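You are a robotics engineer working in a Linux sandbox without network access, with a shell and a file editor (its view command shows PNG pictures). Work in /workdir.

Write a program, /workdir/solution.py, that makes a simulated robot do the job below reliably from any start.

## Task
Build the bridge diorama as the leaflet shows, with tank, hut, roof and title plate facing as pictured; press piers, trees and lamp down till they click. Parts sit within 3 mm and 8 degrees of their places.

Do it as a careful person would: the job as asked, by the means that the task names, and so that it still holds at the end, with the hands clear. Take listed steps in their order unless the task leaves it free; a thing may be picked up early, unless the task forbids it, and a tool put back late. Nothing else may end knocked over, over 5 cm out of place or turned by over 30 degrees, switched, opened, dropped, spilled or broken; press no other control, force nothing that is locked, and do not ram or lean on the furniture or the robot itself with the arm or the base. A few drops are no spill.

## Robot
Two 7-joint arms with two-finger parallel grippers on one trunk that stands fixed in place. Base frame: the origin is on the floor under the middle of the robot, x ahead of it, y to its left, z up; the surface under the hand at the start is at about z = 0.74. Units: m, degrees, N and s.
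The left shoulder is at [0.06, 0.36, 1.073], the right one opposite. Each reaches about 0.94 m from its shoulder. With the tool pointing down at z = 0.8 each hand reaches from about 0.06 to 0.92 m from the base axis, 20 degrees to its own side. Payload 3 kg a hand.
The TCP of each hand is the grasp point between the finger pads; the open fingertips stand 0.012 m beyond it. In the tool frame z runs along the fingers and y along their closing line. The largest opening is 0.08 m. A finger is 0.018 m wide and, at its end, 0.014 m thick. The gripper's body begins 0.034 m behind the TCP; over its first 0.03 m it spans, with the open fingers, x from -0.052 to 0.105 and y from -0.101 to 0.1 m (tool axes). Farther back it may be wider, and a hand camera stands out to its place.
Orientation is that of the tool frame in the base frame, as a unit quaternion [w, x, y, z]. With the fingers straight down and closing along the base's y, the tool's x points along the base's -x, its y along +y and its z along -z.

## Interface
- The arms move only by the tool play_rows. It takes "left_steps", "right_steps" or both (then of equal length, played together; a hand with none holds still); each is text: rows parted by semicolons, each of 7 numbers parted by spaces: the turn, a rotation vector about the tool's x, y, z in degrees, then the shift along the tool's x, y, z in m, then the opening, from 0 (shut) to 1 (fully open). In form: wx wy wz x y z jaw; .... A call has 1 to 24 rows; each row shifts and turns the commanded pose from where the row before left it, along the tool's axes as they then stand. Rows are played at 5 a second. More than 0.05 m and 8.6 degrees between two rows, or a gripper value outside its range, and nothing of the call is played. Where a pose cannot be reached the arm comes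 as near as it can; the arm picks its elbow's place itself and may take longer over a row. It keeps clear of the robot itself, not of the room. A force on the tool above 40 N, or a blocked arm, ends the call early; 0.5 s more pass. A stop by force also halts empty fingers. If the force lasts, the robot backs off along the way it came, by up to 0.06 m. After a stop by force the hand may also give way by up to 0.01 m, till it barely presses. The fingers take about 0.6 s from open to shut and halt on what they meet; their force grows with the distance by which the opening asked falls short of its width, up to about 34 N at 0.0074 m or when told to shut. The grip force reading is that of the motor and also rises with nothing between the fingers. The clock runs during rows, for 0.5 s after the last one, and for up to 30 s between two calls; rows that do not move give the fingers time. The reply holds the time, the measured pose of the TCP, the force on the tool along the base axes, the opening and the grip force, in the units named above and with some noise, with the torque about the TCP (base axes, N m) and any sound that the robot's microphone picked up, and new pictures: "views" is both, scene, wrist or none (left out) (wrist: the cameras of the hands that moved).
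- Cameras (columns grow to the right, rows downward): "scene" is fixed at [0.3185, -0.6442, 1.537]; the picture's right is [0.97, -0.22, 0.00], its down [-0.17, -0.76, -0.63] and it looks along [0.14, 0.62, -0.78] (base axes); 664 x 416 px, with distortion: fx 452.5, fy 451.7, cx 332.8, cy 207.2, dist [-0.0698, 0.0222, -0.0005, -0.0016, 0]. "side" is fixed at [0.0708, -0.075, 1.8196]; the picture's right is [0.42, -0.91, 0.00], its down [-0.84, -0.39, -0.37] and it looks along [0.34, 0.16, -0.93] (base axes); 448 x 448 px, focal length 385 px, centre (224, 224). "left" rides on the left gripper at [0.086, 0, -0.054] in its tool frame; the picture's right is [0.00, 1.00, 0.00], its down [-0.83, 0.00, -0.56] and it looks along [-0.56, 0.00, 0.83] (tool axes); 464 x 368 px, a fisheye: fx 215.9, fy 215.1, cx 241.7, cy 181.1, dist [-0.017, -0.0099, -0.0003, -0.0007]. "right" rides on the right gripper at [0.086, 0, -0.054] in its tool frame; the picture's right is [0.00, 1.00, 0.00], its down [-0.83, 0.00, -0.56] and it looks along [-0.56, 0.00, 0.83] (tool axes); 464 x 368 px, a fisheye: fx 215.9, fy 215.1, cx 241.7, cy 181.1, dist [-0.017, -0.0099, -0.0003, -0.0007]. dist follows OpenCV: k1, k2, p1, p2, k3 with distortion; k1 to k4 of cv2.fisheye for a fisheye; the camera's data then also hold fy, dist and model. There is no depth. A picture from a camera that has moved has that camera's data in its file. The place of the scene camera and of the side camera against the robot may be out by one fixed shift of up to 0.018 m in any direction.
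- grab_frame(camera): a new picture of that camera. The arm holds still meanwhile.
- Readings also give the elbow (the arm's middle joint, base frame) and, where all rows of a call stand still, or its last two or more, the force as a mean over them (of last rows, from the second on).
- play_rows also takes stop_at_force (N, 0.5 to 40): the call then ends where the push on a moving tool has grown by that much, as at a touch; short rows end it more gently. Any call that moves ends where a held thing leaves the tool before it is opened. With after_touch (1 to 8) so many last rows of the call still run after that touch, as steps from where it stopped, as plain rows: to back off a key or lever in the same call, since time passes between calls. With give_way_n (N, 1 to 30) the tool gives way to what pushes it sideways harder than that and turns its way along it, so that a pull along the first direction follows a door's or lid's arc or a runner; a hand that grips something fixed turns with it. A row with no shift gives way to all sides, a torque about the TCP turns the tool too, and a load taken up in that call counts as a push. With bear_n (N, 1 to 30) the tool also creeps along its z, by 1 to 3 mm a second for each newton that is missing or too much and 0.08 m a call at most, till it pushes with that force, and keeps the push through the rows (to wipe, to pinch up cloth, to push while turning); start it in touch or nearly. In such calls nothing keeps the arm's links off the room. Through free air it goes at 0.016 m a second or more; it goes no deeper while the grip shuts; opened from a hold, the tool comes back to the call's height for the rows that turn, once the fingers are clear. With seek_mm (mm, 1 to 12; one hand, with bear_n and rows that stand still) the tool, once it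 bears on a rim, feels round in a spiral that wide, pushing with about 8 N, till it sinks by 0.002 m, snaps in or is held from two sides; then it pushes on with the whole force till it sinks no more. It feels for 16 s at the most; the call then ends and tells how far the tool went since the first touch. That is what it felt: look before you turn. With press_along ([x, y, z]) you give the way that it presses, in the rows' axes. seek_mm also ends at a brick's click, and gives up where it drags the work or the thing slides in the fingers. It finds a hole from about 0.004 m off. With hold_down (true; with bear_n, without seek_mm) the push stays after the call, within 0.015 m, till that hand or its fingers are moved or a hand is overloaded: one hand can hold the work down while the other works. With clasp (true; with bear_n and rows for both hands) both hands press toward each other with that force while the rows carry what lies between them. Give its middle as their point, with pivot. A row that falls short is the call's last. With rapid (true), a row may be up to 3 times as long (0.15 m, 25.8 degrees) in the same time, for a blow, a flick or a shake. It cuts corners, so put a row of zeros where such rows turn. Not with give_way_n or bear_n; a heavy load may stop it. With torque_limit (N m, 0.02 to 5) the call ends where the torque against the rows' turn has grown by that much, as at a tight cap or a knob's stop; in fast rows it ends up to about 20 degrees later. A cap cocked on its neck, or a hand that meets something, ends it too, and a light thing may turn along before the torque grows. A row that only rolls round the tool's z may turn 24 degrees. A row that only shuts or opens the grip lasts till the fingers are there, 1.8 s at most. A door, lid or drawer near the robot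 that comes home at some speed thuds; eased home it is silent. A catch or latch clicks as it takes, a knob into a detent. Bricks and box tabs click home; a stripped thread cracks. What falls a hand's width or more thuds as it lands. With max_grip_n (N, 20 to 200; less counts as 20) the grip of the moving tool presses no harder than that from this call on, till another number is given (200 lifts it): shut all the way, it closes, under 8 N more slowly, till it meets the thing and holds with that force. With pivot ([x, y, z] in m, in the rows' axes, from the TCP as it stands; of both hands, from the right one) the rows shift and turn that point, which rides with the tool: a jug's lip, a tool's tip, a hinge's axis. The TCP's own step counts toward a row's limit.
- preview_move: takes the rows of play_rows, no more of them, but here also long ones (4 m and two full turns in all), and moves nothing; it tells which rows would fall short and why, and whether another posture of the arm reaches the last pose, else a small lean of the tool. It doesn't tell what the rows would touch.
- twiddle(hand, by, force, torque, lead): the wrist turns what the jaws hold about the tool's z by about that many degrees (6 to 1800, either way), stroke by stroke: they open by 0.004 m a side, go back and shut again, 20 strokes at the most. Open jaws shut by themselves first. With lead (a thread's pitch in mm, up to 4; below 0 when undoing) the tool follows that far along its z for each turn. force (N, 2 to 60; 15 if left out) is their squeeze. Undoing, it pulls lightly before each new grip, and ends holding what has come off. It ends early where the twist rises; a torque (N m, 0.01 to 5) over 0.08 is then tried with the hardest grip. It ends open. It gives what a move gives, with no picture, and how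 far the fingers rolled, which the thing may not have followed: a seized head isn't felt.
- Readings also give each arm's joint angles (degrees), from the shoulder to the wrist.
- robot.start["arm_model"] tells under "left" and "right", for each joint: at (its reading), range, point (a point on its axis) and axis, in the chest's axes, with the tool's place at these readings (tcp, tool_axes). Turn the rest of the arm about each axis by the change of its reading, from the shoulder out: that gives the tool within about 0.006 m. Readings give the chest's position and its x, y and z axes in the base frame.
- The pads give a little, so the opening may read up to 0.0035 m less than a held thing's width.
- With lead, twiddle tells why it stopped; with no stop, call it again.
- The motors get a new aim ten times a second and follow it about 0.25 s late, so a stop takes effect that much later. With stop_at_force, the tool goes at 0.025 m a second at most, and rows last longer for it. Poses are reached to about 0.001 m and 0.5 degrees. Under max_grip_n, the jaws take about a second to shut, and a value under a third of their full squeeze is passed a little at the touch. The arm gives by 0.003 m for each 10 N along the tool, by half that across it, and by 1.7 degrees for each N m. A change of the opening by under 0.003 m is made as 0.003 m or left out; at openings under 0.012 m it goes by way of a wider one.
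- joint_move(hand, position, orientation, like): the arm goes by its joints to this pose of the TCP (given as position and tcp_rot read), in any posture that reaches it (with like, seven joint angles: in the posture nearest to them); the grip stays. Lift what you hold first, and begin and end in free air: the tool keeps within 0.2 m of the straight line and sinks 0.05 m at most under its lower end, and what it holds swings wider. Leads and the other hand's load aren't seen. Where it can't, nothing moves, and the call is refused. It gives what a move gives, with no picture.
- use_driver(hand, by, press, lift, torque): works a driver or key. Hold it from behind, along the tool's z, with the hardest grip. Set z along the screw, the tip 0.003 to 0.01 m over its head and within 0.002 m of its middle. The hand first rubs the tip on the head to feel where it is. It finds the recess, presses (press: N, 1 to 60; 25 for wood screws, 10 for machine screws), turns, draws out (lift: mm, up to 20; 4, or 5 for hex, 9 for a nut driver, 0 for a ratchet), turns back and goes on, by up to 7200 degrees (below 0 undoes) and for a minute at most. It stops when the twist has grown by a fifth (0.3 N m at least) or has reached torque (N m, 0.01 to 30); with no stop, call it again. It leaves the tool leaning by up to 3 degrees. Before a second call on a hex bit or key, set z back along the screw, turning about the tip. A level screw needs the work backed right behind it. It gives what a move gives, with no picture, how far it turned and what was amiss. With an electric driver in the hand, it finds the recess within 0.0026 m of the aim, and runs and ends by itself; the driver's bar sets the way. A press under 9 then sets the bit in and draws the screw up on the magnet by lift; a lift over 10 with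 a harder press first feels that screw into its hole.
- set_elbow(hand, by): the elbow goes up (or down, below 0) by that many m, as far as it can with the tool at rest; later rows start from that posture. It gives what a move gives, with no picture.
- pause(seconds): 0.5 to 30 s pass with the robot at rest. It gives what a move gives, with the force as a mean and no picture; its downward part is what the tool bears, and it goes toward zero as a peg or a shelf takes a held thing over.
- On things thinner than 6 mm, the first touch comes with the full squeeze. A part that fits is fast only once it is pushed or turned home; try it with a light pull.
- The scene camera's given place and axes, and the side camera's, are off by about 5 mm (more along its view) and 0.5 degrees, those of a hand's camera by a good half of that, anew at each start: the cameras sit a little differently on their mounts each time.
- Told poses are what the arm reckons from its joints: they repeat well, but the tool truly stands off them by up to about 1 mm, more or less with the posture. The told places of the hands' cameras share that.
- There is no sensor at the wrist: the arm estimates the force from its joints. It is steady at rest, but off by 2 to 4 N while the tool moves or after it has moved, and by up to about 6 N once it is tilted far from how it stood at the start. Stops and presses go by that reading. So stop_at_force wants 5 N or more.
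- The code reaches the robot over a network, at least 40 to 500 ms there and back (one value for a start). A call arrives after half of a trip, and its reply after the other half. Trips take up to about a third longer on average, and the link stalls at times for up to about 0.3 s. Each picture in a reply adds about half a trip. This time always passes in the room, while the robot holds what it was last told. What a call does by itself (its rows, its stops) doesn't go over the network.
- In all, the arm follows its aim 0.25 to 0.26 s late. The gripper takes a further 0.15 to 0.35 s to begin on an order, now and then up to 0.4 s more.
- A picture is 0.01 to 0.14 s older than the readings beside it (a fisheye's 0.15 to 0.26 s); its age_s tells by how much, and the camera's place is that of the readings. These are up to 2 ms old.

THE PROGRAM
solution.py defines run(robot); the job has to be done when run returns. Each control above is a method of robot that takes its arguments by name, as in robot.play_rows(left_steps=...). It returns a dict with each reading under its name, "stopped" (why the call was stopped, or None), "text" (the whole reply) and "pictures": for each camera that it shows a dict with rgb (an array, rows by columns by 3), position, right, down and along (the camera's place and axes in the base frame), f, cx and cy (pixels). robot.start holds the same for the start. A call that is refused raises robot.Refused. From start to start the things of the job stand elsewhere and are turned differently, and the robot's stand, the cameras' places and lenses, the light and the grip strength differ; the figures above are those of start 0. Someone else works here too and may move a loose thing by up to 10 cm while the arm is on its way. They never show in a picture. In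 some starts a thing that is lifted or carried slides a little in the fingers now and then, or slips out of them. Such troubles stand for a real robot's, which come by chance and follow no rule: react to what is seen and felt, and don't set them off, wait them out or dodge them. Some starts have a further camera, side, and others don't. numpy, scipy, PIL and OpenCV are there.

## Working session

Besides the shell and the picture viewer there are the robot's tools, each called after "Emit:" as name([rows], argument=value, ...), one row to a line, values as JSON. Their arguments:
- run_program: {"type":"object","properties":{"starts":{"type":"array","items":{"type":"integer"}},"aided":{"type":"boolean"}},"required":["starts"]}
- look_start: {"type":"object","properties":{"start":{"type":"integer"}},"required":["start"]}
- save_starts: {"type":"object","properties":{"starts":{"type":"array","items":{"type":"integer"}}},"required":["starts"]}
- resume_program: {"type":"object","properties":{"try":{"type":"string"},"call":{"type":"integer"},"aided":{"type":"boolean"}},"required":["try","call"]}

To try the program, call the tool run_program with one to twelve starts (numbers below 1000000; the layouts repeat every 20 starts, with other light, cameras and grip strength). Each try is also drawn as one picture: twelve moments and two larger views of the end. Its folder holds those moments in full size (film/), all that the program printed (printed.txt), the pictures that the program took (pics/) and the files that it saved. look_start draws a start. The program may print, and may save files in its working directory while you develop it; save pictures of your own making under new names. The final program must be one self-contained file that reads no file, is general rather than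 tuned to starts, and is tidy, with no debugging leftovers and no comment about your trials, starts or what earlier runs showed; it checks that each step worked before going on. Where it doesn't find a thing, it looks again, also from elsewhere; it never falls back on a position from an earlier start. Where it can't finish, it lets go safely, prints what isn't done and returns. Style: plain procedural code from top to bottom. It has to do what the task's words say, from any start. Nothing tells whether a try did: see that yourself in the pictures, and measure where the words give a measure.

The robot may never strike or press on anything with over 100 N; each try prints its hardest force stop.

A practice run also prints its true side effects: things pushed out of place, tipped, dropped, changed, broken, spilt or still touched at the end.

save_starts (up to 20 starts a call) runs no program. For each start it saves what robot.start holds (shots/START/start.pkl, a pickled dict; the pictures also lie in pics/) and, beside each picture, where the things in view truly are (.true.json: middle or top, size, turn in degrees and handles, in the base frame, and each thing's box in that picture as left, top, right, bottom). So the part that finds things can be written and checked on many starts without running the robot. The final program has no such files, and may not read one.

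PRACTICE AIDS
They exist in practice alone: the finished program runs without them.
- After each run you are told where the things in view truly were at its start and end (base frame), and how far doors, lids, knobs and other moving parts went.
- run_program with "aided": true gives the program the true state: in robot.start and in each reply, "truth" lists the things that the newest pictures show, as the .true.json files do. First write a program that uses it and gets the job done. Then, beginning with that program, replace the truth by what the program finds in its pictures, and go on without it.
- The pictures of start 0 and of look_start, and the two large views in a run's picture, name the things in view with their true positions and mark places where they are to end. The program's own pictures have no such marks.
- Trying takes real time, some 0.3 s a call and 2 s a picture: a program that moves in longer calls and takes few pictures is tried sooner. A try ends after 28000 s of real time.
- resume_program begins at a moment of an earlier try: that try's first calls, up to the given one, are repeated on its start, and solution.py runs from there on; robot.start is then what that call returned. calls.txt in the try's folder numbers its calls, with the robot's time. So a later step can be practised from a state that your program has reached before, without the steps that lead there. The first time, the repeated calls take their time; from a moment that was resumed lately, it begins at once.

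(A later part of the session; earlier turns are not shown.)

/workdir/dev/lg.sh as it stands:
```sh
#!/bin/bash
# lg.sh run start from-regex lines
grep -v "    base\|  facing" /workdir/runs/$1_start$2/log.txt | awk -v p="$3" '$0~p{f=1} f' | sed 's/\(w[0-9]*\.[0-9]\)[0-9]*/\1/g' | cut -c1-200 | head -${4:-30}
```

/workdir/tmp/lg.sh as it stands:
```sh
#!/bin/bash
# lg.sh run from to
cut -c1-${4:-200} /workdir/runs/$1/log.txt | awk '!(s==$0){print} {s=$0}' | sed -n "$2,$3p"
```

Emit:
run_program(starts=[42,43,44,45,46,47,48,49,50,51], aided=true)

```text
start 42: the program ran to its end; ended at 849 s after 459 calls; force stops 0; side effects: none; picture: runs/022_start42/film.png
truly, at the start (base frame, m): diorama base middle [0.561, 0.15, 0.765], turned -90.0 degrees; bridge truss middle [0.648, 0.454, 0.757], turned -90.0 degrees; bridge truss middle [0.736, 0.439, 0.757], turned -96.0 degrees; bridge deck middle [0.525, 0.412, 0.745], turned 172.0 degrees; guard hut middle [0.715, -0.164, 0.757], turned 81.0 degrees; hut roof middle [0.73, -0.088, 0.751], turned -73.0 degrees; title plate middle [0.545, -0.186, 0.749], turned 106.0 degrees; forest green model middle [0.427, -0.341, 0.757], turned -67.0 degrees; bridge pier middle [0.705, 0.204, 0.75], turned -29.0 degrees; model tree middle [0.5, -0.076, 0.753], turned 71.0 degrees; bridge pier middle [0.414, 0.277, 0.75], turned 123.0 degrees; model tree middle [0.41, -0.092, 0.753], turned -14.0 degrees; model street lamp middle [0.763, -0.331, 0.748], turned -55.0 degrees; diorama leaflet middle [0.885, 0.193, 0.873], turned -83.0 degrees
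truly, at the end (base frame, m): diorama base middle [0.56, 0.15, 0.765], turned -90.0 degrees; bridge truss middle [0.596, 0.15, 0.791], turned -90.0 degrees; bridge truss middle [0.525, 0.15, 0.791], turned 90.0 degrees; bridge deck middle [0.561, 0.15, 0.78], turned 90.0 degrees; guard hut middle [0.618, 0.03, 0.799], turned -90.0 degrees; hut roof middle [0.618, 0.03, 0.82], turned -90.0 degrees; title plate middle [0.489, 0.15, 0.763], turned -90.0 degrees; forest green model middle [0.561, 0.142, 0.798], turned -90.0 degrees; bridge pier middle [0.56, 0.19, 0.767], turned -90.0 degrees; model tree middle [0.504, 0.258, 0.822], turned -60.0 degrees; bridge pier middle [0.56, 0.11, 0.767], turned -90.0 degrees; model tree middle [0.618, 0.272, 0.822], turned -119.0 degrees; model street lamp middle [0.514, 0.048, 0.816], turned 19.0 degrees
truly, parts that move: green gift box lid flap turns from 90 (shut) to 0 (open) degrees: 0 at the start, 0 to 0 on the way, 0 at the end; green gift box left lid wing turns from 90 (shut) to 0 (open) degrees: 0 at the start, 0 to 0 on the way, 0 at the end; green gift box lid turns from 90 (shut) to 0 (open) degrees: 0 at the start, 0 to 0 on the way, 0 at the end
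The diorama is built.

start 43: the program ran to its end; ended at 825 s after 455 calls; force stops 0; side effects: none; picture: runs/022_start43/film.png
truly, at the start (base frame, m): diorama base middle [0.388, 0.058, 0.765], turned -87.0 degrees; bridge truss middle [0.487, 0.381, 0.757], turned -79.0 degrees; bridge truss middle [0.639, 0.276, 0.757], turned -52.0 degrees; bridge deck middle [0.404, 0.338, 0.745], turned 91.0 degrees; guard hut middle [0.321, -0.178, 0.757], turned 87.0 degrees; hut roof middle [0.613, -0.326, 0.751], turned 159.0 degrees; title plate middle [0.241, -0.034, 0.749], turned 64.0 degrees; forest green model middle [0.455, -0.502, 0.757], turned -142.0 degrees; bridge pier middle [0.298, 0.498, 0.75], turned 26.0 degrees; model tree middle [0.372, -0.249, 0.753], turned 9.0 degrees; bridge pier middle [0.276, 0.349, 0.75], turned -127.0 degrees; model tree middle [0.347, -0.377, 0.753], turned 38.0 degrees; model street lamp middle [0.241, -0.143, 0.748], turned 119.0 degrees; diorama leaflet middle [0.673, -0.04, 0.873], turned -92.0 degrees; blue retail carton middle [0.806, -0.353, 0.815], turned -92.0 degrees; yellow flock jar middle [0.786, 0.37, 0.776], turned -74.0 degrees
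truly, at the end (base frame, m): diorama base middle [0.388, 0.058, 0.765], turned -87.0 degrees; bridge truss middle [0.425, 0.06, 0.791], turned -87.0 degrees; bridge truss middle [0.639, 0.276, 0.757], turned -52.0 degrees; bridge deck middle [0.388, 0.058, 0.78], turned 93.0 degrees; guard hut middle [0.321, -0.178, 0.757], turned 87.0 degrees; hut roof middle [0.613, -0.326, 0.751], turned 159.0 degrees; title plate middle [0.241, -0.034, 0.749], turned 64.0 degrees; forest green model middle [0.389, 0.051, 0.798], turned -87.0 degrees; bridge pier middle [0.39, 0.018, 0.767], turned 93.0 degrees; model tree middle [0.372, -0.249, 0.753], turned 9.0 degrees; bridge pier middle [0.387, 0.098, 0.767], turned -87.0 degrees; model tree middle [0.347, -0.377, 0.753], turned 38.0 degrees; model street lamp middle [0.241, -0.143, 0.748], turned 119.0 degrees
truly, parts that move: green gift box lid flap turns from 90 (shut) to 0 (open) degrees: 0 at the start, 0 to 0 on the way, 0 at the end; green gift box left lid wing turns from 90 (shut) to 0 (open) degrees: 0 at the start, 0 to 0 on the way, 0 at the end; green gift box lid turns from 90 (shut) to 0 (open) degrees: 0 at the start, 0 to 0 on the way, 0 at the end; green gift box right lid wing turns from 90 (shut) to 0 (open) degrees: 0 at the start, 0 to 0 on the way, 0 at the end
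Setback: no hand can bring the truss to its place.
Setback: no hand can bring the truss to its place.
Setback: no hand can bring the truss to its place.
Setback: no hand can bring the truss to its place.
Setback: no hand can bring the truss to its place.
Setback: no hand can bring the truss to its place.
Setback: no hand can bring the truss to its place.
Setback: no hand can bring the truss to its place.
Setback: no hand can bring the truss to its place.
Setback: no hand can bring the truss to its place.
Setback: no hand can bring the truss to its place.
Setback: no hand can bring the truss to its place.
Not done: truss, plate, hut, roof, lamp, tree, tree

start 44: the program ran to its end; ended at 788 s after 478 calls; force stops 0; side effects: none; picture: runs/022_start44/film.png
truly, at the start (base frame, m): diorama base middle [0.575, 0.097, 0.765], turned 91.0 degrees; bridge truss middle [0.572, 0.384, 0.757], turned -89.0 degrees; bridge truss middle [0.795, 0.322, 0.757], turned -93.0 degrees; bridge deck middle [0.475, 0.48, 0.745], turned 47.0 degrees; guard hut middle [0.794, -0.274, 0.757], turned -56.0 degrees; hut roof middle [0.72, -0.297, 0.751], turned 0.0 degrees; title plate middle [0.454, -0.118, 0.749], turned -41.0 degrees; forest green model middle [0.638, -0.316, 0.757], turned 71.0 degrees; bridge pier middle [0.401, 0.258, 0.75], turned -3.0 degrees; model tree middle [0.475, -0.458, 0.753], turned 131.0 degrees; bridge pier middle [0.427, 0.084, 0.75], turned 169.0 degrees; model tree middle [0.593, -0.135, 0.753], turned 40.0 degrees; model street lamp middle [0.499, -0.225, 0.748], turned 145.0 degrees; diorama leaflet middle [0.803, 0.018, 0.873], turned -88.0 degrees; yellow flock jar middle [0.936, 0.37, 0.776], turned -74.0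 degrees
truly, at the end (base frame, m): diorama base middle [0.575, 0.097, 0.765], turned 91.0 degrees; bridge truss middle [0.539, 0.096, 0.791], turned 91.0 degrees; bridge truss middle [0.611, 0.098, 0.791], turned -89.0 degrees; bridge deck middle [0.575, 0.097, 0.78], turned -89.0 degrees; guard hut middle [0.515, 0.215, 0.799], turned 91.0 degrees; hut roof middle [0.515, 0.215, 0.82], turned -89.0 degrees; title plate middle [0.647, 0.099, 0.763], turned 91.0 degrees; forest green model middle [0.575, 0.104, 0.798], turned 91.0 degrees; bridge pier middle [0.574, 0.137, 0.767], turned 91.0 degrees; model tree middle [0.519, -0.026, 0.822], turned 31.0 degrees; bridge pier middle [0.576, 0.057, 0.767], turned 91.0 degrees; model tree middle [0.633, -0.01, 0.822], turned 1.0 degrees; model street lamp middle [0.619, 0.2, 0.816], turned 138.0 degrees
truly, parts that move: green gift box lid flap turns from 90 (shut) to 0 (open) degrees: 0 at the start, 0 to 0 on the way, 0 at the end; green gift box lid turns from 90 (shut) to 0 (open) degrees: 0 at the start, 0 to 0 on the way, 0 at the end; green gift box left lid wing turns from 90 (shut) to 0 (open) degrees: 0 at the start, 0 to 0 on the way, 0 at the end
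The diorama is built.

start 45: the program ran to its end; ended at 598 s after 363 calls; force stops 0; side effects: none; picture: runs/022_start45/film.png
truly, at the start (base frame, m): diorama base middle [0.609, 0.101, 0.765], turned -90.0 degrees; bridge truss middle [0.68, 0.36, 0.757], turned -110.0 degrees; bridge truss middle [0.732, 0.421, 0.757], turned -89.0 degrees; bridge deck middle [0.551, 0.422, 0.745], turned -102.0 degrees; guard hut middle [0.914, -0.135, 0.757], turned 94.0 degrees; hut roof middle [0.664, -0.116, 0.751], turned 110.0 degrees; title plate middle [0.457, -0.072, 0.749], turned 120.0 degrees; forest green model middle [0.501, -0.226, 0.757], turned -167.0 degrees; bridge pier middle [0.541, 0.303, 0.75], turned -92.0 degrees; model tree middle [0.49, -0.362, 0.753], turned 48.0 degrees; bridge pier middle [0.446, 0.443, 0.75], turned 129.0 degrees; model tree middle [0.675, -0.208, 0.753], turned -31.0 degrees; model street lamp middle [0.789, -0.188, 0.748], turned 127.0 degrees; diorama leaflet middle [0.912, 0.144, 0.873], turned -105.0 degrees
truly, at the end (base frame, m): diorama base middle [0.609, 0.101, 0.765], turned -90.0 degrees; bridge truss middle [0.645, 0.101, 0.791], turned -90.0 degrees; bridge truss middle [0.573, 0.101, 0.791], turned -90.0 degrees; bridge deck middle [0.609, 0.101, 0.78], turned -90.0 degrees; guard hut middle [0.56, 0.385, 0.758], turned 90.0 degrees; hut roof middle [0.664, -0.116, 0.751], turned 110.0 degrees; title plate middle [0.537, 0.101, 0.763], turned -90.0 degrees; forest green model middle [0.609, 0.094, 0.798], turned -90.0 degrees; bridge pier middle [0.609, 0.141, 0.767], turned -90.0 degrees; model tree middle [0.49, -0.362, 0.753], turned 48.0 degrees; bridge pier middle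 [0.609, 0.061, 0.767], turned 90.0 degrees; model tree middle [0.675, -0.208, 0.753], turned -31.0 degrees; model street lamp middle [0.789, -0.188, 0.748], turned 127.0 degrees; diorama leaflet middle [0.912, 0.144, 0.873], turned -105.0 degrees; yellow flock jar middle [0.986, 0.42, 0.776], turned -74.0 degrees
truly, parts that move: green gift box lid flap turns from 90 (shut) to 0 (open) degrees: 0 at the start, 0 to 0 on the way, 0 at the end
Setback: the hut is not where it was.
solution.py:67: RuntimeWarning: invalid value encountered in divide
  return skew / sine * np.arctan2(sine, (T[..., (0, 1, 2), (0, 1, 2)].sum(-1, keepdims=True) - 1) / 2)
Traceback (most recent call last):
  File "solution.py", line 1882, in fill_seat
    advance(part, seat)
    ~~~~~~~^^^^^^^^^^^^
  File "solution.py", line 1864, in advance
    if not part.hand and not pick(part, pick_up):
                             ~~~~^^^^^^^^^^^^^^^
  File "solution.py", line 1993, in g
    t = _tm.process_time(); r = f(*a, **k); after(r, _tm.process_time() - t, *a, **k); return r
                                ~^^^^^^^^^
  File "solution.py", line 1685, in pick
    raise Trouble(f"the {part.kind} is not where it was")
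<run_path>.Trouble: the hut is not where it was

During handling of the above exception, another exception occurred:

Traceback (most recent call last):
  File "solution.py", line 2022, in run
    try: _run(_Spy(robot))
         ~~~~^^^^^^^^^^^^^
  File "solution.py", line 1926, in run
    build(fitted)
    ~~~~~^^^^^^^^
  File "solution.py", line 1898, in build
    fitted[number] = fitted[number] or fill_seat(kind, shift(*place))
                                       ~~~~~~~~~^^^^^^^^^^^^^^^^^^^^^
  File "solution.py", line 1887, in fill_seat
    recover()
    ~~~~~~~^^
  File "solution.py", line 1838, in recover
    glide(hand, back, shift(z=HOVER - STRAIGHT) @ back)
    ~~~~~^^^^^^^^^^^^^^^^^^^^^^^^^^^^^^^^^^^^^^^^^^^^^^
  File "solution.py", line 977, in glide
    return play(hand, rows + [np.zeros(6)] * rest, **options)
  File "solution.py", line 961, in play
    if take_reply(hand, world.robot.play_rows(**{hand + "_steps": text}, **options)):
                        ~~~~~~~~~~~~~~~~~~~~~^^^^^^^^^^^^^^^^^^^^^^^^^^^^^^^^^^^^^^
  File "solution.py", line 1972, in call
    try: r = getattr(s.r, name)(**k)
             ~~~~~~~~~~~~~~~~~~^^^^^
Refused: steps must be text of numbers, spaces and semicolons

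start 46: the program ran to its end; ended at 787 s after 505 calls; force stops 0; side effects: none; picture: runs/022_start46/film.png
truly, at the start (base frame, m): diorama base middle [0.377, 0.144, 0.765], turned 91.0 degrees; bridge truss middle [0.492, 0.504, 0.757], turned -80.0 degrees; bridge truss middle [0.541, 0.376, 0.757], turned -87.0 degrees; bridge deck middle [0.621, 0.478, 0.745], turned -92.0 degrees; guard hut middle [0.504, -0.321, 0.757], turned -13.0 degrees; hut roof middle [0.439, -0.125, 0.751], turned -80.0 degrees; title plate middle [0.374, -0.102, 0.749], turned -77.0 degrees; forest green model middle [0.578, -0.223, 0.757], turned -37.0 degrees; bridge pier middle [0.407, 0.402, 0.75], turned 5.0 degrees; model tree middle [0.573, -0.097, 0.753], turned -89.0 degrees; bridge pier middle [0.282, 0.52, 0.75], turned 128.0 degrees; model tree middle [0.349, -0.297, 0.753], turned 92.0 degrees; model street lamp middle [0.354, -0.195, 0.748], turned 156.0 degrees; yellow flock jar middle [0.786, 0.47, 0.776], turned -74.0 degrees; brown flock jar middle [0.798, 0.545, 0.776], turned -88.0 degrees; blue retail carton middle [0.806, -0.253, 0.815], turned -92.0 degrees
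truly, at the end (base frame, m): diorama base middle [0.377, 0.144, 0.765], turned 91.0 degrees; bridge truss middle [0.413, 0.144, 0.791], turned -89.0 degrees; bridge truss middle [0.341, 0.144, 0.791], turned -90.0 degrees; bridge deck middle [0.377, 0.144, 0.78], turned -90.0 degrees; guard hut middle [0.319, 0.264, 0.799], turned 91.0 degrees; hut roof middle [0.319, 0.264, 0.82], turned -89.0 degrees; title plate middle [0.449, 0.145, 0.763], turned 90.0 degrees; forest green model middle [0.377, 0.151, 0.798], turned 90.0 degrees; bridge pier middle [0.377, 0.104, 0.767], turned -89.0 degrees; model tree middle [0.434, 0.037, 0.822], turned -30.0 degrees; bridge pier middle [0.377, 0.184, 0.767], turned -89.0 degrees; model tree middle [0.32, 0.021, 0.822], turned 30.0 degrees; model street lamp middle [0.422, 0.246, 0.816], turned 74.0 degrees
truly, parts that move: green gift box lid flap turns from 90 (shut) to 0 (open) degrees: 0 at the start, 0 to 0 on the way, 0 at the end; green gift box lid turns from 90 (shut) to 0 (open) degrees: 0 at the start, 0 to 0 on the way, 0 at the end; green gift box right lid wing turns from 90 (shut) to 0 (open) degrees: 0 at the start, 0 to 0 on the way, 0 at the end
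The diorama is built.

start 47: the program ran to its end; ended at 933 s after 542 calls; force stops 0; side effects: none; picture: runs/022_start47/film.png
truly, at the start (base frame, m): diorama base middle [0.466, 0.115, 0.765], turned -90.0 degrees; bridge truss middle [0.487, 0.458, 0.757], turned -99.0 degrees; bridge truss middle [0.573, 0.393, 0.757], turned -82.0 degrees; bridge deck middle [0.347, 0.503, 0.745], turned -23.0 degrees; guard hut middle [0.365, -0.134, 0.757], turned 16.0 degrees; hut roof middle [0.379, -0.249, 0.751], turned 103.0 degrees; title plate middle [0.37, -0.19, 0.749], turned 5.0 degrees; forest green model middle [0.537, -0.359, 0.757], turned -148.0 degrees; bridge pier middle [0.373, 0.377, 0.75], turned 179.0 degrees; model tree middle [0.612, -0.064, 0.753], turned -73.0 degrees; bridge pier middle [0.309, 0.121, 0.75], turned 111.0 degrees; model tree middle [0.583, -0.222, 0.753], turned 68.0 degrees; model street lamp middle [0.365, -0.324, 0.748], turned -26.0 degrees; blue retail carton middle [0.856, -0.303, 0.815], turned -92.0 degrees; blue retail carton middle [0.856, -0.3, 0.765], turned -88.0 degrees; diorama leaflet middle [0.774, 0.068, 0.873], turned -91.0 degrees
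truly, at the end (base frame, m): diorama base middle [0.466, 0.115, 0.765], turned -90.0 degrees; bridge truss middle [0.43, 0.116, 0.791], turned 90.0 degrees; bridge truss middle [0.502, 0.116, 0.791], turned -90.0 degrees; bridge deck middle [0.466, 0.116, 0.78], turned -90.0 degrees; guard hut middle [0.523, -0.005, 0.799], turned -90.0 degrees; hut roof middle [0.523, -0.005, 0.82], turned 91.0 degrees; title plate middle [0.394, 0.115, 0.763], turned -90.0 degrees; forest green model middle [0.466, 0.108, 0.798], turned -90.0 degrees; bridge pier middle [0.466, 0.075, 0.767], turned -90.0 degrees; model tree middle [0.41, 0.223, 0.822], turned 91.0 degrees; bridge pier middle [0.466, 0.155, 0.767], turned -90.0 degrees; model tree middle [0.524, 0.237, 0.822], turned 60.0 degrees; model street lamp middle [0.42, 0.013, 0.816], turned -89.0 degrees
truly, parts that move: green gift box lid flap turns from 90 (shut) to 0 (open) degrees: 0 at the start, 0 to 0 on the way, 0 at the end; green gift box lid turns from 90 (shut) to 0 (open) degrees: 0 at the start, 0 to 0 on the way, 0 at the end; green gift box left lid wing turns from 90 (shut) to 0 (open) degrees: 0 at the start, 0 to 0 on the way, 0 at the end
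Setback: the pier has slipped out of the fingers.
Setback: the truss does not sit right.
The diorama is built.

start 48: the program ran to its end; ended at 910 s after 513 calls; force stops 0; side effects: none; picture: runs/022_start48/film.png
truly, at the start (base frame, m): diorama base middle [0.529, 0.013, 0.765], turned -107.0 degrees; bridge truss middle [0.6, 0.402, 0.757], turned -82.0 degrees; bridge truss middle [0.721, 0.369, 0.757], turned -62.0 degrees; bridge deck middle [0.491, 0.441, 0.745], turned 87.0 degrees; guard hut middle [0.358, -0.071, 0.757], turned 161.0 degrees; hut roof middle [0.373, -0.214, 0.751], turned 101.0 degrees; title plate middle [0.556, -0.279, 0.749], turned 120.0 degrees; forest green model middle [0.493, -0.461, 0.757], turned 127.0 degrees; bridge pier middle [0.361, 0.29, 0.75], turned -167.0 degrees; model tree middle [0.67, -0.383, 0.753], turned 67.0 degrees; bridge pier middle [0.379, 0.403, 0.75], turned -54.0 degrees; model tree middle [0.464, -0.286, 0.753], turned -121.0 degrees; model street lamp middle [0.636, -0.2, 0.748], turned -8.0 degrees; diorama leaflet middle [0.805, 0.038, 0.873], turned -85.0 degrees
truly, at the end (base frame, m): diorama base middle [0.53, 0.013, 0.765], turned -107.0 degrees; bridge truss middle [0.495, 0.023, 0.791], turned -107.0 degrees; bridge truss middle [0.564, 0.002, 0.791], turned 73.0 degrees; bridge deck middle [0.53, 0.012, 0.78], turned 73.0 degrees; guard hut middle [0.548, -0.119, 0.799], turned -108.0 degrees; hut roof middle [0.548, -0.119, 0.82], turned 72.0 degrees; title plate middle [0.461, 0.034, 0.763], turned -107.0 degrees; forest green model middle [0.528, 0.006, 0.798], turned -107.0 degrees; bridge pier middle [0.541, 0.051, 0.767], turned 73.0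 degrees; model tree middle [0.621, 0.112, 0.822], turned 132.0 degrees; bridge pier middle [0.518, -0.025, 0.767], turned 73.0 degrees; model tree middle [0.508, 0.132, 0.822], turned 104.0 degrees; model street lamp middle [0.455, -0.071, 0.816], turned 43.0 degrees
truly, parts that move: green gift box lid flap turns from 90 (shut) to 0 (open) degrees: 0 at the start, 0 to 0 on the way, 0 at the end; green gift box lid turns from 90 (shut) to 0 (open) degrees: 0 at the start, 0 to 0 on the way, 0 at the end; green gift box left lid wing turns from 90 (shut) to 0 (open) degrees: 0 at the start, 0 to 0 on the way, 0 at the end; green gift box right lid wing turns from 90 (shut) to 0 (open) degrees: 0 at the start, 0 to 0 on the way, 0 at the end
Setback: the deck does not sit right.
The diorama is built.

start 49: the program ran to its end; ended at 1007 s after 631 calls; force stops 1, the hardest at 40 N; side effects: none; picture: runs/022_start49/film.png
truly, at the start (base frame, m): diorama base middle [0.588, 0.044, 0.765], turned 89.0 degrees; bridge truss middle [0.558, 0.311, 0.757], turned -96.0 degrees; bridge truss middle [0.654, 0.414, 0.757], turned -120.0 degrees; bridge deck middle [0.451, 0.477, 0.745], turned -157.0 degrees; guard hut middle [0.618, -0.201, 0.757], turned 114.0 degrees; hut roof middle [0.417, 0.008, 0.751], turned -171.0 degrees; title plate middle [0.506, -0.216, 0.749], turned 176.0 degrees; forest green model middle [0.642, -0.35, 0.757], turned 170.0 degrees; bridge pier middle [0.443, 0.315, 0.75], turned 69.0 degrees; model tree middle [0.511, -0.432, 0.753], turned -130.0 degrees; bridge pier middle [0.408, 0.222, 0.75], turned 176.0 degrees; model tree middle [0.681, -0.275, 0.753], turned -15.0 degrees; model street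 lamp middle [0.678, -0.187, 0.748], turned 81.0 degrees; diorama leaflet middle [0.858, 0.017, 0.873], turned -96.0 degrees; blue retail carton middle [0.956, -0.353, 0.815], turned -92.0 degrees
truly, at the end (base frame, m): diorama base middle [0.557, -0.001, 0.765], turned 89.0 degrees; bridge truss middle [0.521, 0.0, 0.791], turned -90.0 degrees; bridge truss middle [0.594, -0.001, 0.791], turned -91.0 degrees; bridge deck middle [0.557, -0.001, 0.78], turned 89.0 degrees; guard hut middle [0.502, 0.12, 0.799], turned 89.0 degrees; hut roof middle [0.502, 0.119, 0.82], turned 89.0 degrees; title plate middle [0.629, -0.003, 0.763], turned 89.0 degrees; forest green model middle [0.557, 0.006, 0.798], turned 89.0 degrees; bridge pier middle [0.558, 0.039, 0.767], turned -91.0 degrees; model tree middle [0.497, -0.122, 0.822], turned 59.0 degrees; bridge pier middle [0.556, -0.041, 0.767], turned 89.0 degrees; model tree middle [0.611, -0.11, 0.822], turned 90.0 degrees; model street lamp middle [0.605, 0.1, 0.816], turned 165.0 degrees
truly, parts that move: green gift box lid flap turns from 90 (shut) to 0 (open) degrees: 0 at the start, 0 to 0 on the way, 0 at the end; green gift box left lid wing turns from 90 (shut) to 0 (open) degrees: 0 at the start, 0 to 0 on the way, 0 at the end; green gift box right lid wing turns from 90 (shut) to 0 (open) degrees: 0 at the start, 0 to 0 on the way, 0 at the end; green gift box lid turns from 90 (shut) to 0 (open) degrees: 0 at the start, 0 to 0 on the way, 0 at the end
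Setback: the fingers met something beside the pier.
Setback: the base has been moved.
The diorama is built.

start 50: the program ran to its end; ended at 1544 s after 683 calls; force stops 0; side effects: none; picture: runs/022_start50/film.png
truly, at the start (base frame, m): diorama base middle [0.411, 0.05, 0.765], turned -90.0 degrees; bridge truss middle [0.498, 0.319, 0.757], turned -81.0 degrees; bridge truss middle [0.557, 0.403, 0.757], turned -107.0 degrees; bridge deck middle [0.379, 0.314, 0.745], turned -176.0 degrees; guard hut middle [0.242, 0.054, 0.757], turned 50.0 degrees; hut roof middle [0.366, -0.198, 0.751], turned -80.0 degrees; title plate middle [0.261, -0.02, 0.749], turned 169.0 degrees; forest green model middle [0.32, -0.381, 0.757], turned -75.0 degrees; bridge pier middle [0.245, 0.196, 0.75], turned -153.0 degrees; model tree middle [0.481, -0.157, 0.753], turned -58.0 degrees; bridge pier middle [0.272, 0.412, 0.75], turned -178.0 degrees; model tree middle [0.605, -0.229, 0.753], turned 2.0 degrees; model street lamp middle [0.455, -0.37, 0.748], turned -10.0 degrees; diorama leaflet middle [0.72, 0.056, 0.873], turned -86.0 degrees; yellow flock jar middle [0.786, 0.37, 0.776], turned -74.0 degrees; blue retail carton middle [0.806, -0.353, 0.815], turned -92.0 degrees
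truly, at the end (base frame, m): diorama base middle [0.411, 0.05, 0.765], turned -90.0 degrees; bridge truss middle [0.447, 0.05, 0.791], turned -90.0 degrees; bridge truss middle [0.375, 0.05, 0.791], turned 90.0 degrees; bridge deck middle [0.411, 0.05, 0.78], turned 90.0 degrees; guard hut middle [0.425, -0.08, 0.802], turned -71.0 degrees; hut roof middle [0.403, -0.088, 0.804], turned -70.0 degrees; title plate middle [0.339, 0.05, 0.763], turned -90.0 degrees; forest green model middle [0.411, 0.041, 0.798], turned -90.0 degrees; bridge pier middle [0.411, 0.09, 0.767], turned 90.0 degrees; model tree middle [0.355, 0.158, 0.822], turned 163.0 degrees; bridge pier middle [0.411, 0.01, 0.767], turned -90.0 degrees; model tree middle [0.469, 0.172, 0.822], turned 54.0 degrees; model street lamp middle [0.365, -0.052, 0.816], turned 27.0 degrees
truly, parts that move: green gift box lid flap turns from 90 (shut) to 0 (open) degrees: 0 at the start, 0 to 0 on the way, 0 at the end
Setback: the deck has slipped out of the fingers.
Setback: the tree has slipped out of the fingers.
Setback: no hand can bring the hut to its place.
Setback: no hand can bring the hut to its place.
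Setback: no hand can bring the hut to its place.
Setback: no hand can bring the hut to its place.
Setback: no hand can bring the hut to its place.
Setback: no hand can bring the hut to its place.
Setback: no hand can bring the hut to its place.
Setback: no hand can bring the hut to its place.
Setback: no hand can bring the hut to its place.
Setback: no hand can bring the hut to its place.
Not done: hut, roof

start 51: the program ran to its end; ended at 1224 s after 577 calls; force stops 0; side effects: none; picture: runs/022_start51/film.png
truly, at the start (base frame, m): diorama base middle [0.45, 0.228, 0.765], turned 109.0 degrees; bridge truss middle [0.483, 0.539, 0.757], turned -111.0 degrees; bridge truss middle [0.548, 0.517, 0.757], turned -95.0 degrees; bridge deck middle [0.396, 0.51, 0.745], turned -93.0 degrees; guard hut middle [0.255, 0.134, 0.757], turned 17.0 degrees; hut roof middle [0.49, -0.163, 0.751], turned -32.0 degrees; title plate middle [0.261, 0.046, 0.749], turned 26.0 degrees; forest green model middle [0.286, -0.143, 0.757], turned -31.0 degrees; bridge pier middle [0.253, 0.395, 0.75], turned 29.0 degrees; model tree middle [0.58, -0.266, 0.753], turned -90.0 degrees; bridge pier middle [0.322, 0.553, 0.75], turned -162.0 degrees; model tree middle [0.524, -0.258, 0.753], turned -97.0 degrees; model street lamp middle [0.35, -0.271, 0.748], turned -149.0 degrees; blue retail carton middle [0.806, -0.203, 0.815], turned -92.0 degrees; diorama leaflet middle [0.719, 0.244, 0.873], turned -88.0 degrees; blue retail carton middle [0.806, -0.2, 0.765], turned -88.0 degrees
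truly, at the end (base frame, m): diorama base middle [0.449, 0.228, 0.765], turned 109.0 degrees; bridge truss middle [0.483, 0.24, 0.791], turned -71.0 degrees; bridge truss middle [0.415, 0.216, 0.791], turned 108.0 degrees; bridge deck middle [0.449, 0.227, 0.78], turned -71.0 degrees; guard hut middle [0.357, 0.323, 0.799], turned 109.0 degrees; hut roof middle [0.357, 0.324, 0.82], turned 109.0 degrees; title plate middle [0.517, 0.25, 0.763], turned 109.0 degrees; forest green model middle [0.447, 0.234, 0.798], turned 109.0 degrees; bridge pier middle [0.462, 0.19, 0.767], turned -71.0 degrees; model tree middle [0.433, 0.093, 0.822], turned 49.0 degrees; bridge pier middle [0.436, 0.266, 0.767], turned -71.0 degrees; model tree middle [0.537, 0.143, 0.822], turned 48.0 degrees; model street lamp middle [0.46, 0.339, 0.816], turned -60.0 degrees
truly, parts that move: green gift box lid flap turns from 90 (shut) to 0 (open) degrees: 0 at the start, 0 to 0 on the way, 0 at the end; green gift box lid turns from 90 (shut) to 0 (open) degrees: 0 at the start, 0 to 0 on the way, 0 at the end; green gift box right lid wing turns from 90 (shut) to 0 (open) degrees: 0 at the start, 0 to 0 on the way, 0 at the end; green gift box left lid wing turns from 90 (shut) to 0 (open) degrees: 0 at the start, 0 to 0 on the way, 0 at the end
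The diorama is built.
```

```bash
cd /workdir; dev/lg.sh 022 43 "PLAN truss" 60
```

```text
[253 422s p54] PLAN truss cpu 0.9: insert l 0.2 w5 tilt15 at [487.  380.8] gcost 0.3 > l 0.5 w5 tilt15 at [424.7  59.7]
[258 432s p55]   spot truss True cpu 1.1 est-true [ 1.   0.1 -0.2] yaw 0.6 tilt 0.0/0
[258 432s p55]   pick False gap 16.4
[258 432s p55] PLAN truss cpu 5.6: None
Setback: no hand can bring the truss to its place.
[273 463s p59]   examined truss True cpu 6 at [640.  276.1] est-true [ 0.6  0.2 -0.1] yaw 0.4 tilt 0.0/0
[273 463s p59] PLAN truss cpu 6.3: None
Setback: no hand can bring the truss to its place.
[286 489s p63]   examined truss True cpu 5 at [639.6 276.2] est-true [ 0.3  0.4 -0.2] yaw 0.2 tilt 0.0/0
[286 489s p63] PLAN truss cpu 0.7: insert l 0.8 w5 tilt15 at [487.3 381.4] gcost 0.3 > l 0.5 w5 tilt15 at [424.7  59.7]
[291 501s p64]   spot truss True cpu 0.2 est-true [ 0.2  0.3 -0.2] yaw 0.3 tilt 0.0/0
[294 506s p64]     shut left gap 4.3
[295 507s p64]   pick True gap 4.3
[298 512s p65]   load gap 4.3 slid [ 0.4 -0.  -0.1] est-true [0.5 0.1 0.1] yaw 0.2 tilt 0.7/1
[301 516s p66]   load gap 4.3 slid [ 0.2 -0.1 -0.1] est-true [ 0.6 -0.3  0.2] yaw -0.4 tilt 0.1/1
[303 521s p66]     TAP truss height 0.5 F [0.3 1.  0.2] TRUE off base-axes [-0.1  1.1  0.2] tap-axes [-0.1 1.1] yaw 0.0 tilt 0
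[307 525s p67]   SEATED truss True TRUE on base [-0.1 37.1] foot 34.0 mid 51.0 yaw 0.0 tilt 0
[332 555s p75] PLAN truss cpu 6.3: None
Setback: no hand can bring the truss to its place.
[347 584s p79]   examined truss True cpu 5 at [638.7 276.8] est-true [ 0.2  0.2 -0.2] yaw 0.5 tilt 0.0/0
[347 584s p79] PLAN truss cpu 5.1: None
Setback: no hand can bring the truss to its place.
[360 609s p83]   examined truss True cpu 5 at [639.2 276.2] est-true [ 0.6  0.4 -0.2] yaw 0.5 tilt 0.0/0
[360 609s p83] PLAN truss cpu 5.9: None
Setback: no hand can bring the truss to its place.
[374 636s p87]   examined truss True cpu 6 at [639.6 276.4] est-true [ 0.4  0.3 -0.2] yaw 0.5 tilt 0.0/0
[374 636s p87] PLAN truss cpu 5.8: None
Setback: no hand can bring the truss to its place.
[388 668s p91]   examined truss True cpu 6 at [639.4 276.3] est-true [ 0.4  0.5 -0.2] yaw 0.5 tilt 0.0/0
[388 668s p91] PLAN truss cpu 6.7: None
Setback: no hand can bring the truss to its place.
[401 696s p95]   examined truss True cpu 5 at [639.4 276.5] est-true [ 0.5  0.2 -0.2] yaw 0.5 tilt 0.0/0
[401 696s p95] PLAN truss cpu 6.9: None
Setback: no hand can bring the truss to its place.
[414 722s p99]   examined truss True cpu 6 at [639.5 276.2] est-true [ 0.3  0.5 -0.1] yaw 0.5 tilt 0.0/0
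[414 722s p99] PLAN truss cpu 6.7: None
Setback: no hand can bring the truss to its place.
[427 753s p103]   examined truss True cpu 6 at [639.3 276.5] est-true [ 0.4  0.3 -0.2] yaw 0.5 tilt 0.0/0
[427 753s p103] PLAN truss cpu 7.0: None
Setback: no hand can bring the truss to its place.
[440 781s p107]   examined truss True cpu 6 at [639.4 276.3] est-true [ 0.5  0.3 -0.1] yaw 0.5 tilt 0.0/0
[440 781s p107] PLAN truss cpu 7.1: None
Setback: no hand can bring the truss to its place.
[454 810s p111]   examined truss True cpu 6 at [639.5 276.3] est-true [ 0.4  0.2 -0.2] yaw 0.5 tilt 0.0/0
[454 810s p111] PLAN truss cpu 6.8: None
Setback: no hand can bring the truss to its place.
Not done: truss, plate, hut, roof, lamp, tree, tree
[455 824s p111] END cpu 223
```

```bash
cd /workdir && dev/lg.sh 022 45 "PLAN hut" 30; echo ------; dev/lg.sh 022 49 "survey" 50
```

```text
[293 457s p56] PLAN hut cpu 3.4: aside r 3.2 w56.6 tilt44 at [ 913.9 -134.7] gcost 4.9 > r 0.1 w56.6 tilt44 at [ 440.7 -140. ]
[298 467s p57]   spot hut True cpu 1.2 est-true [0.9 0.3 0. ] yaw -0.1 tilt 0.0/0
[301 473s p57]     shut right gap 36.9
[302 475s p57]   pick True gap 36.3
[306 480s p58]   load gap 36.3 slid [-0.4  0.5 -0.6] est-true [12.5  6.9  2.4] yaw 34.6 tilt 0.2/8
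[329 528s p64]   examined hut True cpu 32 at [ 440.7 -140. ] est-true [ 0.4 -0.2  1. ]  tilt 90.0/0
[329 528s p64] PLAN hut cpu 4.2: pass r 0.1 w34.0 tilt0 at [ 435.7 -162.5] gcost 0.2 > 
[333 550s p65]   spot hut True cpu 0.2 est-true [-1.  -0.1  1. ]  tilt 90.0/0
[336 555s p65]     shut right gap 35.9
[337 556s p65]   pick True gap 35.9
[341 561s p66]   load gap 35.9 slid [ 0.9 -0.2 -5.4] est-true [ 0.1 -0.2 -3.6]  tilt 67.5/50
[346 571s p66]     shut left gap 35.9
[348 574s p66]   handed over, gap 35.9
[348 574s p66] PLAN hut cpu 2.2: lay l 0.0 held gcost 1.0 > l 0.1 w36.2 tilt42 at [560.6 385. ]
[353 583s p67]   load gap 35.9 slid [-2.   0.3  1.5] est-true [ 1.5 -0.1  1.6] yaw 0.2 tilt 0.1/90
[358 591s p67] PLAN hut cpu 0.6: insert l 0.0 w36 tilt0 at [560.6 385. ] gcost 0.0 > l 0.2 w36 tilt0 at [665.8 -18.7]
[362 596s p68]   spot hut False cpu 1.6 est-true [ 0.7  0.  -1. ] yaw 0.0 tilt 0.0/90
Setback: the hut is not where it was.
[363 596s p68]   REFUSED play_rows steps must be text of numbers, spaces and semicolons
Traceback (most recent call last):
  File "solution.py", line 1882, in fill_seat
    advance(part, seat)
    ~~~~~~~^^^^^^^^^^^^
  File "solution.py", line 1864, in advance
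    if not part.hand and not pick(part, pick_up):
                             ~~~~^^^^^^^^^^^^^^^
  File "solution.py", line 1993, in g
    t = _tm.process_time(); r = f(*a, **k); after(r, _tm.process_time() - t, *a, **k); return r
                                ~^^^^^^^^^
  File "solution.py", line 1685, in pick
------
[104 158s p32] survey cpu 61 ['base', 'leaflet', 'deck', 'tank', 'roof', 'truss', 'truss', 'plate', 'tree', 'tree', 'pier', 'pier', 'hut'] {'left': array([ 1.4, -0.9, -4.1]), 'right': array([-1.4,  1.
[104 158s p32] PLAN pier cpu 3.1: lay r 0.8 w20.0 tilt0 at [395.4 223.5] gcost 0.6 > r 0.1 w20.0 tilt0 at [400.5 -98.7]
[108 169s p33]   spot pier True cpu 0.9 est-true [ 0.4 -1.2 -0. ]  tilt 90.0/90
[111 174s p33]     shut right gap 20.0
[112 176s p33]   pick True gap 20.0
[115 179s p34]   load gap 20.0 slid [ 0.3 -0.6 -1. ] est-true [-0.7 -0.6 -1. ]  tilt 89.9/90
[120 186s p34] PLAN pier cpu 2.3: lay r 0.7 w15 tilt30 at [400.5 -98.7] gcost 0.0 > r 1.1 w15 tilt60 at [ 407. -110.]
[124 195s p35]   spot pier True cpu 1.6 est-true [ 0.8 -1.8 -0. ]  tilt 90.0/90
[126 198s p35]    play_rows stopped: stopped in row 3 (right hand): the force on the tool passed its limit at 40 N (the readings are from after the stop); the commanded pose is now the measured one he
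Setback: the fingers met something beside the pier.
[139 214s p39]   examined pier True cpu 8 at [ 408.8 -110.8] est-true [ 0.2 -0.2 -0. ]  tilt 90.0/90
[139 214s p39] PLAN pier cpu 2.3: lay r 0.7 w15 tilt30 at [401.7 -97.9] gcost 0.0 > r 1.1 w15 tilt60 at [ 407. -110.]
[143 230s p40]   spot pier True cpu 0.2 est-true [ 1.  -1.7 -0. ]  tilt 90.0/90
[146 235s p40]     shut right gap 14.7
[147 236s p40]   pick True gap 14.7
[151 243s p41]   load gap 14.7 slid [ 1.6 -1.8 -3.4] est-true [ 0.4 -0.3 -1. ] yaw -0.6 tilt 0.5/0
[156 250s p41] PLAN pier cpu 0.6: insert r 0.1 w20 tilt0 at [ 407. -110.] gcost 0.0 > r 0.8 w20 tilt0 at [586.6   5.1]
[161 255s p42]   spot pier True cpu 1.2 est-true [-0.7 -0.9 -0. ] yaw -0.1 tilt 0.0/0
[164 261s p43]   pick False gap 32.7
[164 261s p43] PLAN pier cpu 0.6: insert r 0.1 w20 tilt0 at [ 407.4 -110.6] gcost 0.0 > r 0.8 w20 tilt0 at [586.6   5.1]
[168 267s p44]   spot pier True cpu 1.2 est-true [ 0.7  0.3 -0. ] yaw 0.0 tilt 0.0/0
[171 272s p44]     shut right gap 19.3
[172 274s p44]   pick True gap 19.3
[175 277s p45]   load gap 19.3 slid [-0.4 -0.5 -0.4] est-true [ 0.5 -0.3 -0. ] yaw 0.0 tilt 0.4/0
Setback: the base has been moved.
[177 282s p45] PLAN pier cpu 0.3: insert r 0.0 held gcost 0.0 > r 1.0 w20 tilt0 at [555.4 -41.6]
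[180 284s p46]   load gap 19.3 slid [-0.3 -0.3 -3.1] est-true [ 1.3 -0.6 -3.3] yaw -0.2 tilt 0.5/0
[183 288s p47]   load gap 19.3 slid [-0.3 -0.5 -0.3] est-true [ 0.3 -0.1 -1. ] yaw 0.2 tilt 0.5/1
[185 292s p47]     TAP pier height 1.1 F [1.  1.3 1.7] TRUE off base-axes [-0.   0.3  2. ] tap-axes [-0.3 -0.0] yaw 0.0 tilt 0
[189 297s p47]     press True F 21.9 (unloaded -0.5)
[192 302s p47] PLAN pier cpu 2.7: lay r 0.4 w15 tilt30 at [447.3 327.7] gcost 0.0 > r 2.2 w15 tilt60 at [407. 175.]
[197 309s p48]   spot pier True cpu 2.0 est-true [-0.8 -2.5 -0. ]  tilt 90.0/90
[200 314s p49]   pick False gap 29.4
[200 314s p49] PLAN pier cpu 2.0: lay r 0.4 w15 tilt30 at [448.3 326. ] gcost 0.0 > r 2.2 w15 tilt60 at [407. 175.]
[204 320s p50]   spot pier True cpu 1.7 est-true [-0.5 -3.5 -0. ]  tilt 90.0/90
[207 326s p50]     shut right gap 14.5
[208 328s p50]   pick True gap 14.5
[212 333s p51]   load gap 14.5 slid [ 1.   0.5 -3.3] est-true [0.  0.2 0.1] yaw 0.1 tilt 0.2/1
[217 340s p51] PLAN pier cpu 0.7: insert l 0.2 w20 tilt0 at [407. 175.] gcost 0.0 > l 0.8 w20 tilt0 at [556.8  38.2]
[222 349s p52]   spot pier True cpu 0.9 est-true [-0.2  1.4 -0. ] yaw -0.0 tilt 0.0/0
[225 354s p52]     shut left gap 19.3
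[226 356s p52]   pick True gap 19.3
[230 360s p53]   load gap 19.3 slid [ 0.6  0.2 -0.4] est-true [-1.6 -0.2 -0.5] yaw -0.0 tilt 0.4/0
[233 364s p54]   load gap 19.3 slid [ 0.4  0.2 -0.3] est-true [-2.4 -0.1  0.1] yaw 0.3 tilt 0.1/0
[235 368s p54]     TAP pier height 1.2 F [-1.4  0.7  0.6] TRUE off base-axes [ 0.  -0.3  2. ] tap-axes [0.3 0.0] yaw 0.0 tilt 0
[239 373s p54]     press True F 20.7 (unloaded -0.5)
[242 377s p54] PLAN deck cpu 0.5: insert l 0.1 w56 tilt0 at [449.6 477.5] gcost 0.0 > l 0.1 w56 tilt0 at [555.   -0.9]
[246 381s p55]   spot deck True cpu 1.1 est-true [-2.2 -0.8  0.3] yaw 0.0 tilt 0.0/0
[249 387s p55]     shut left gap 55.2
[250 389s p55]   pick True gap 55.2
```

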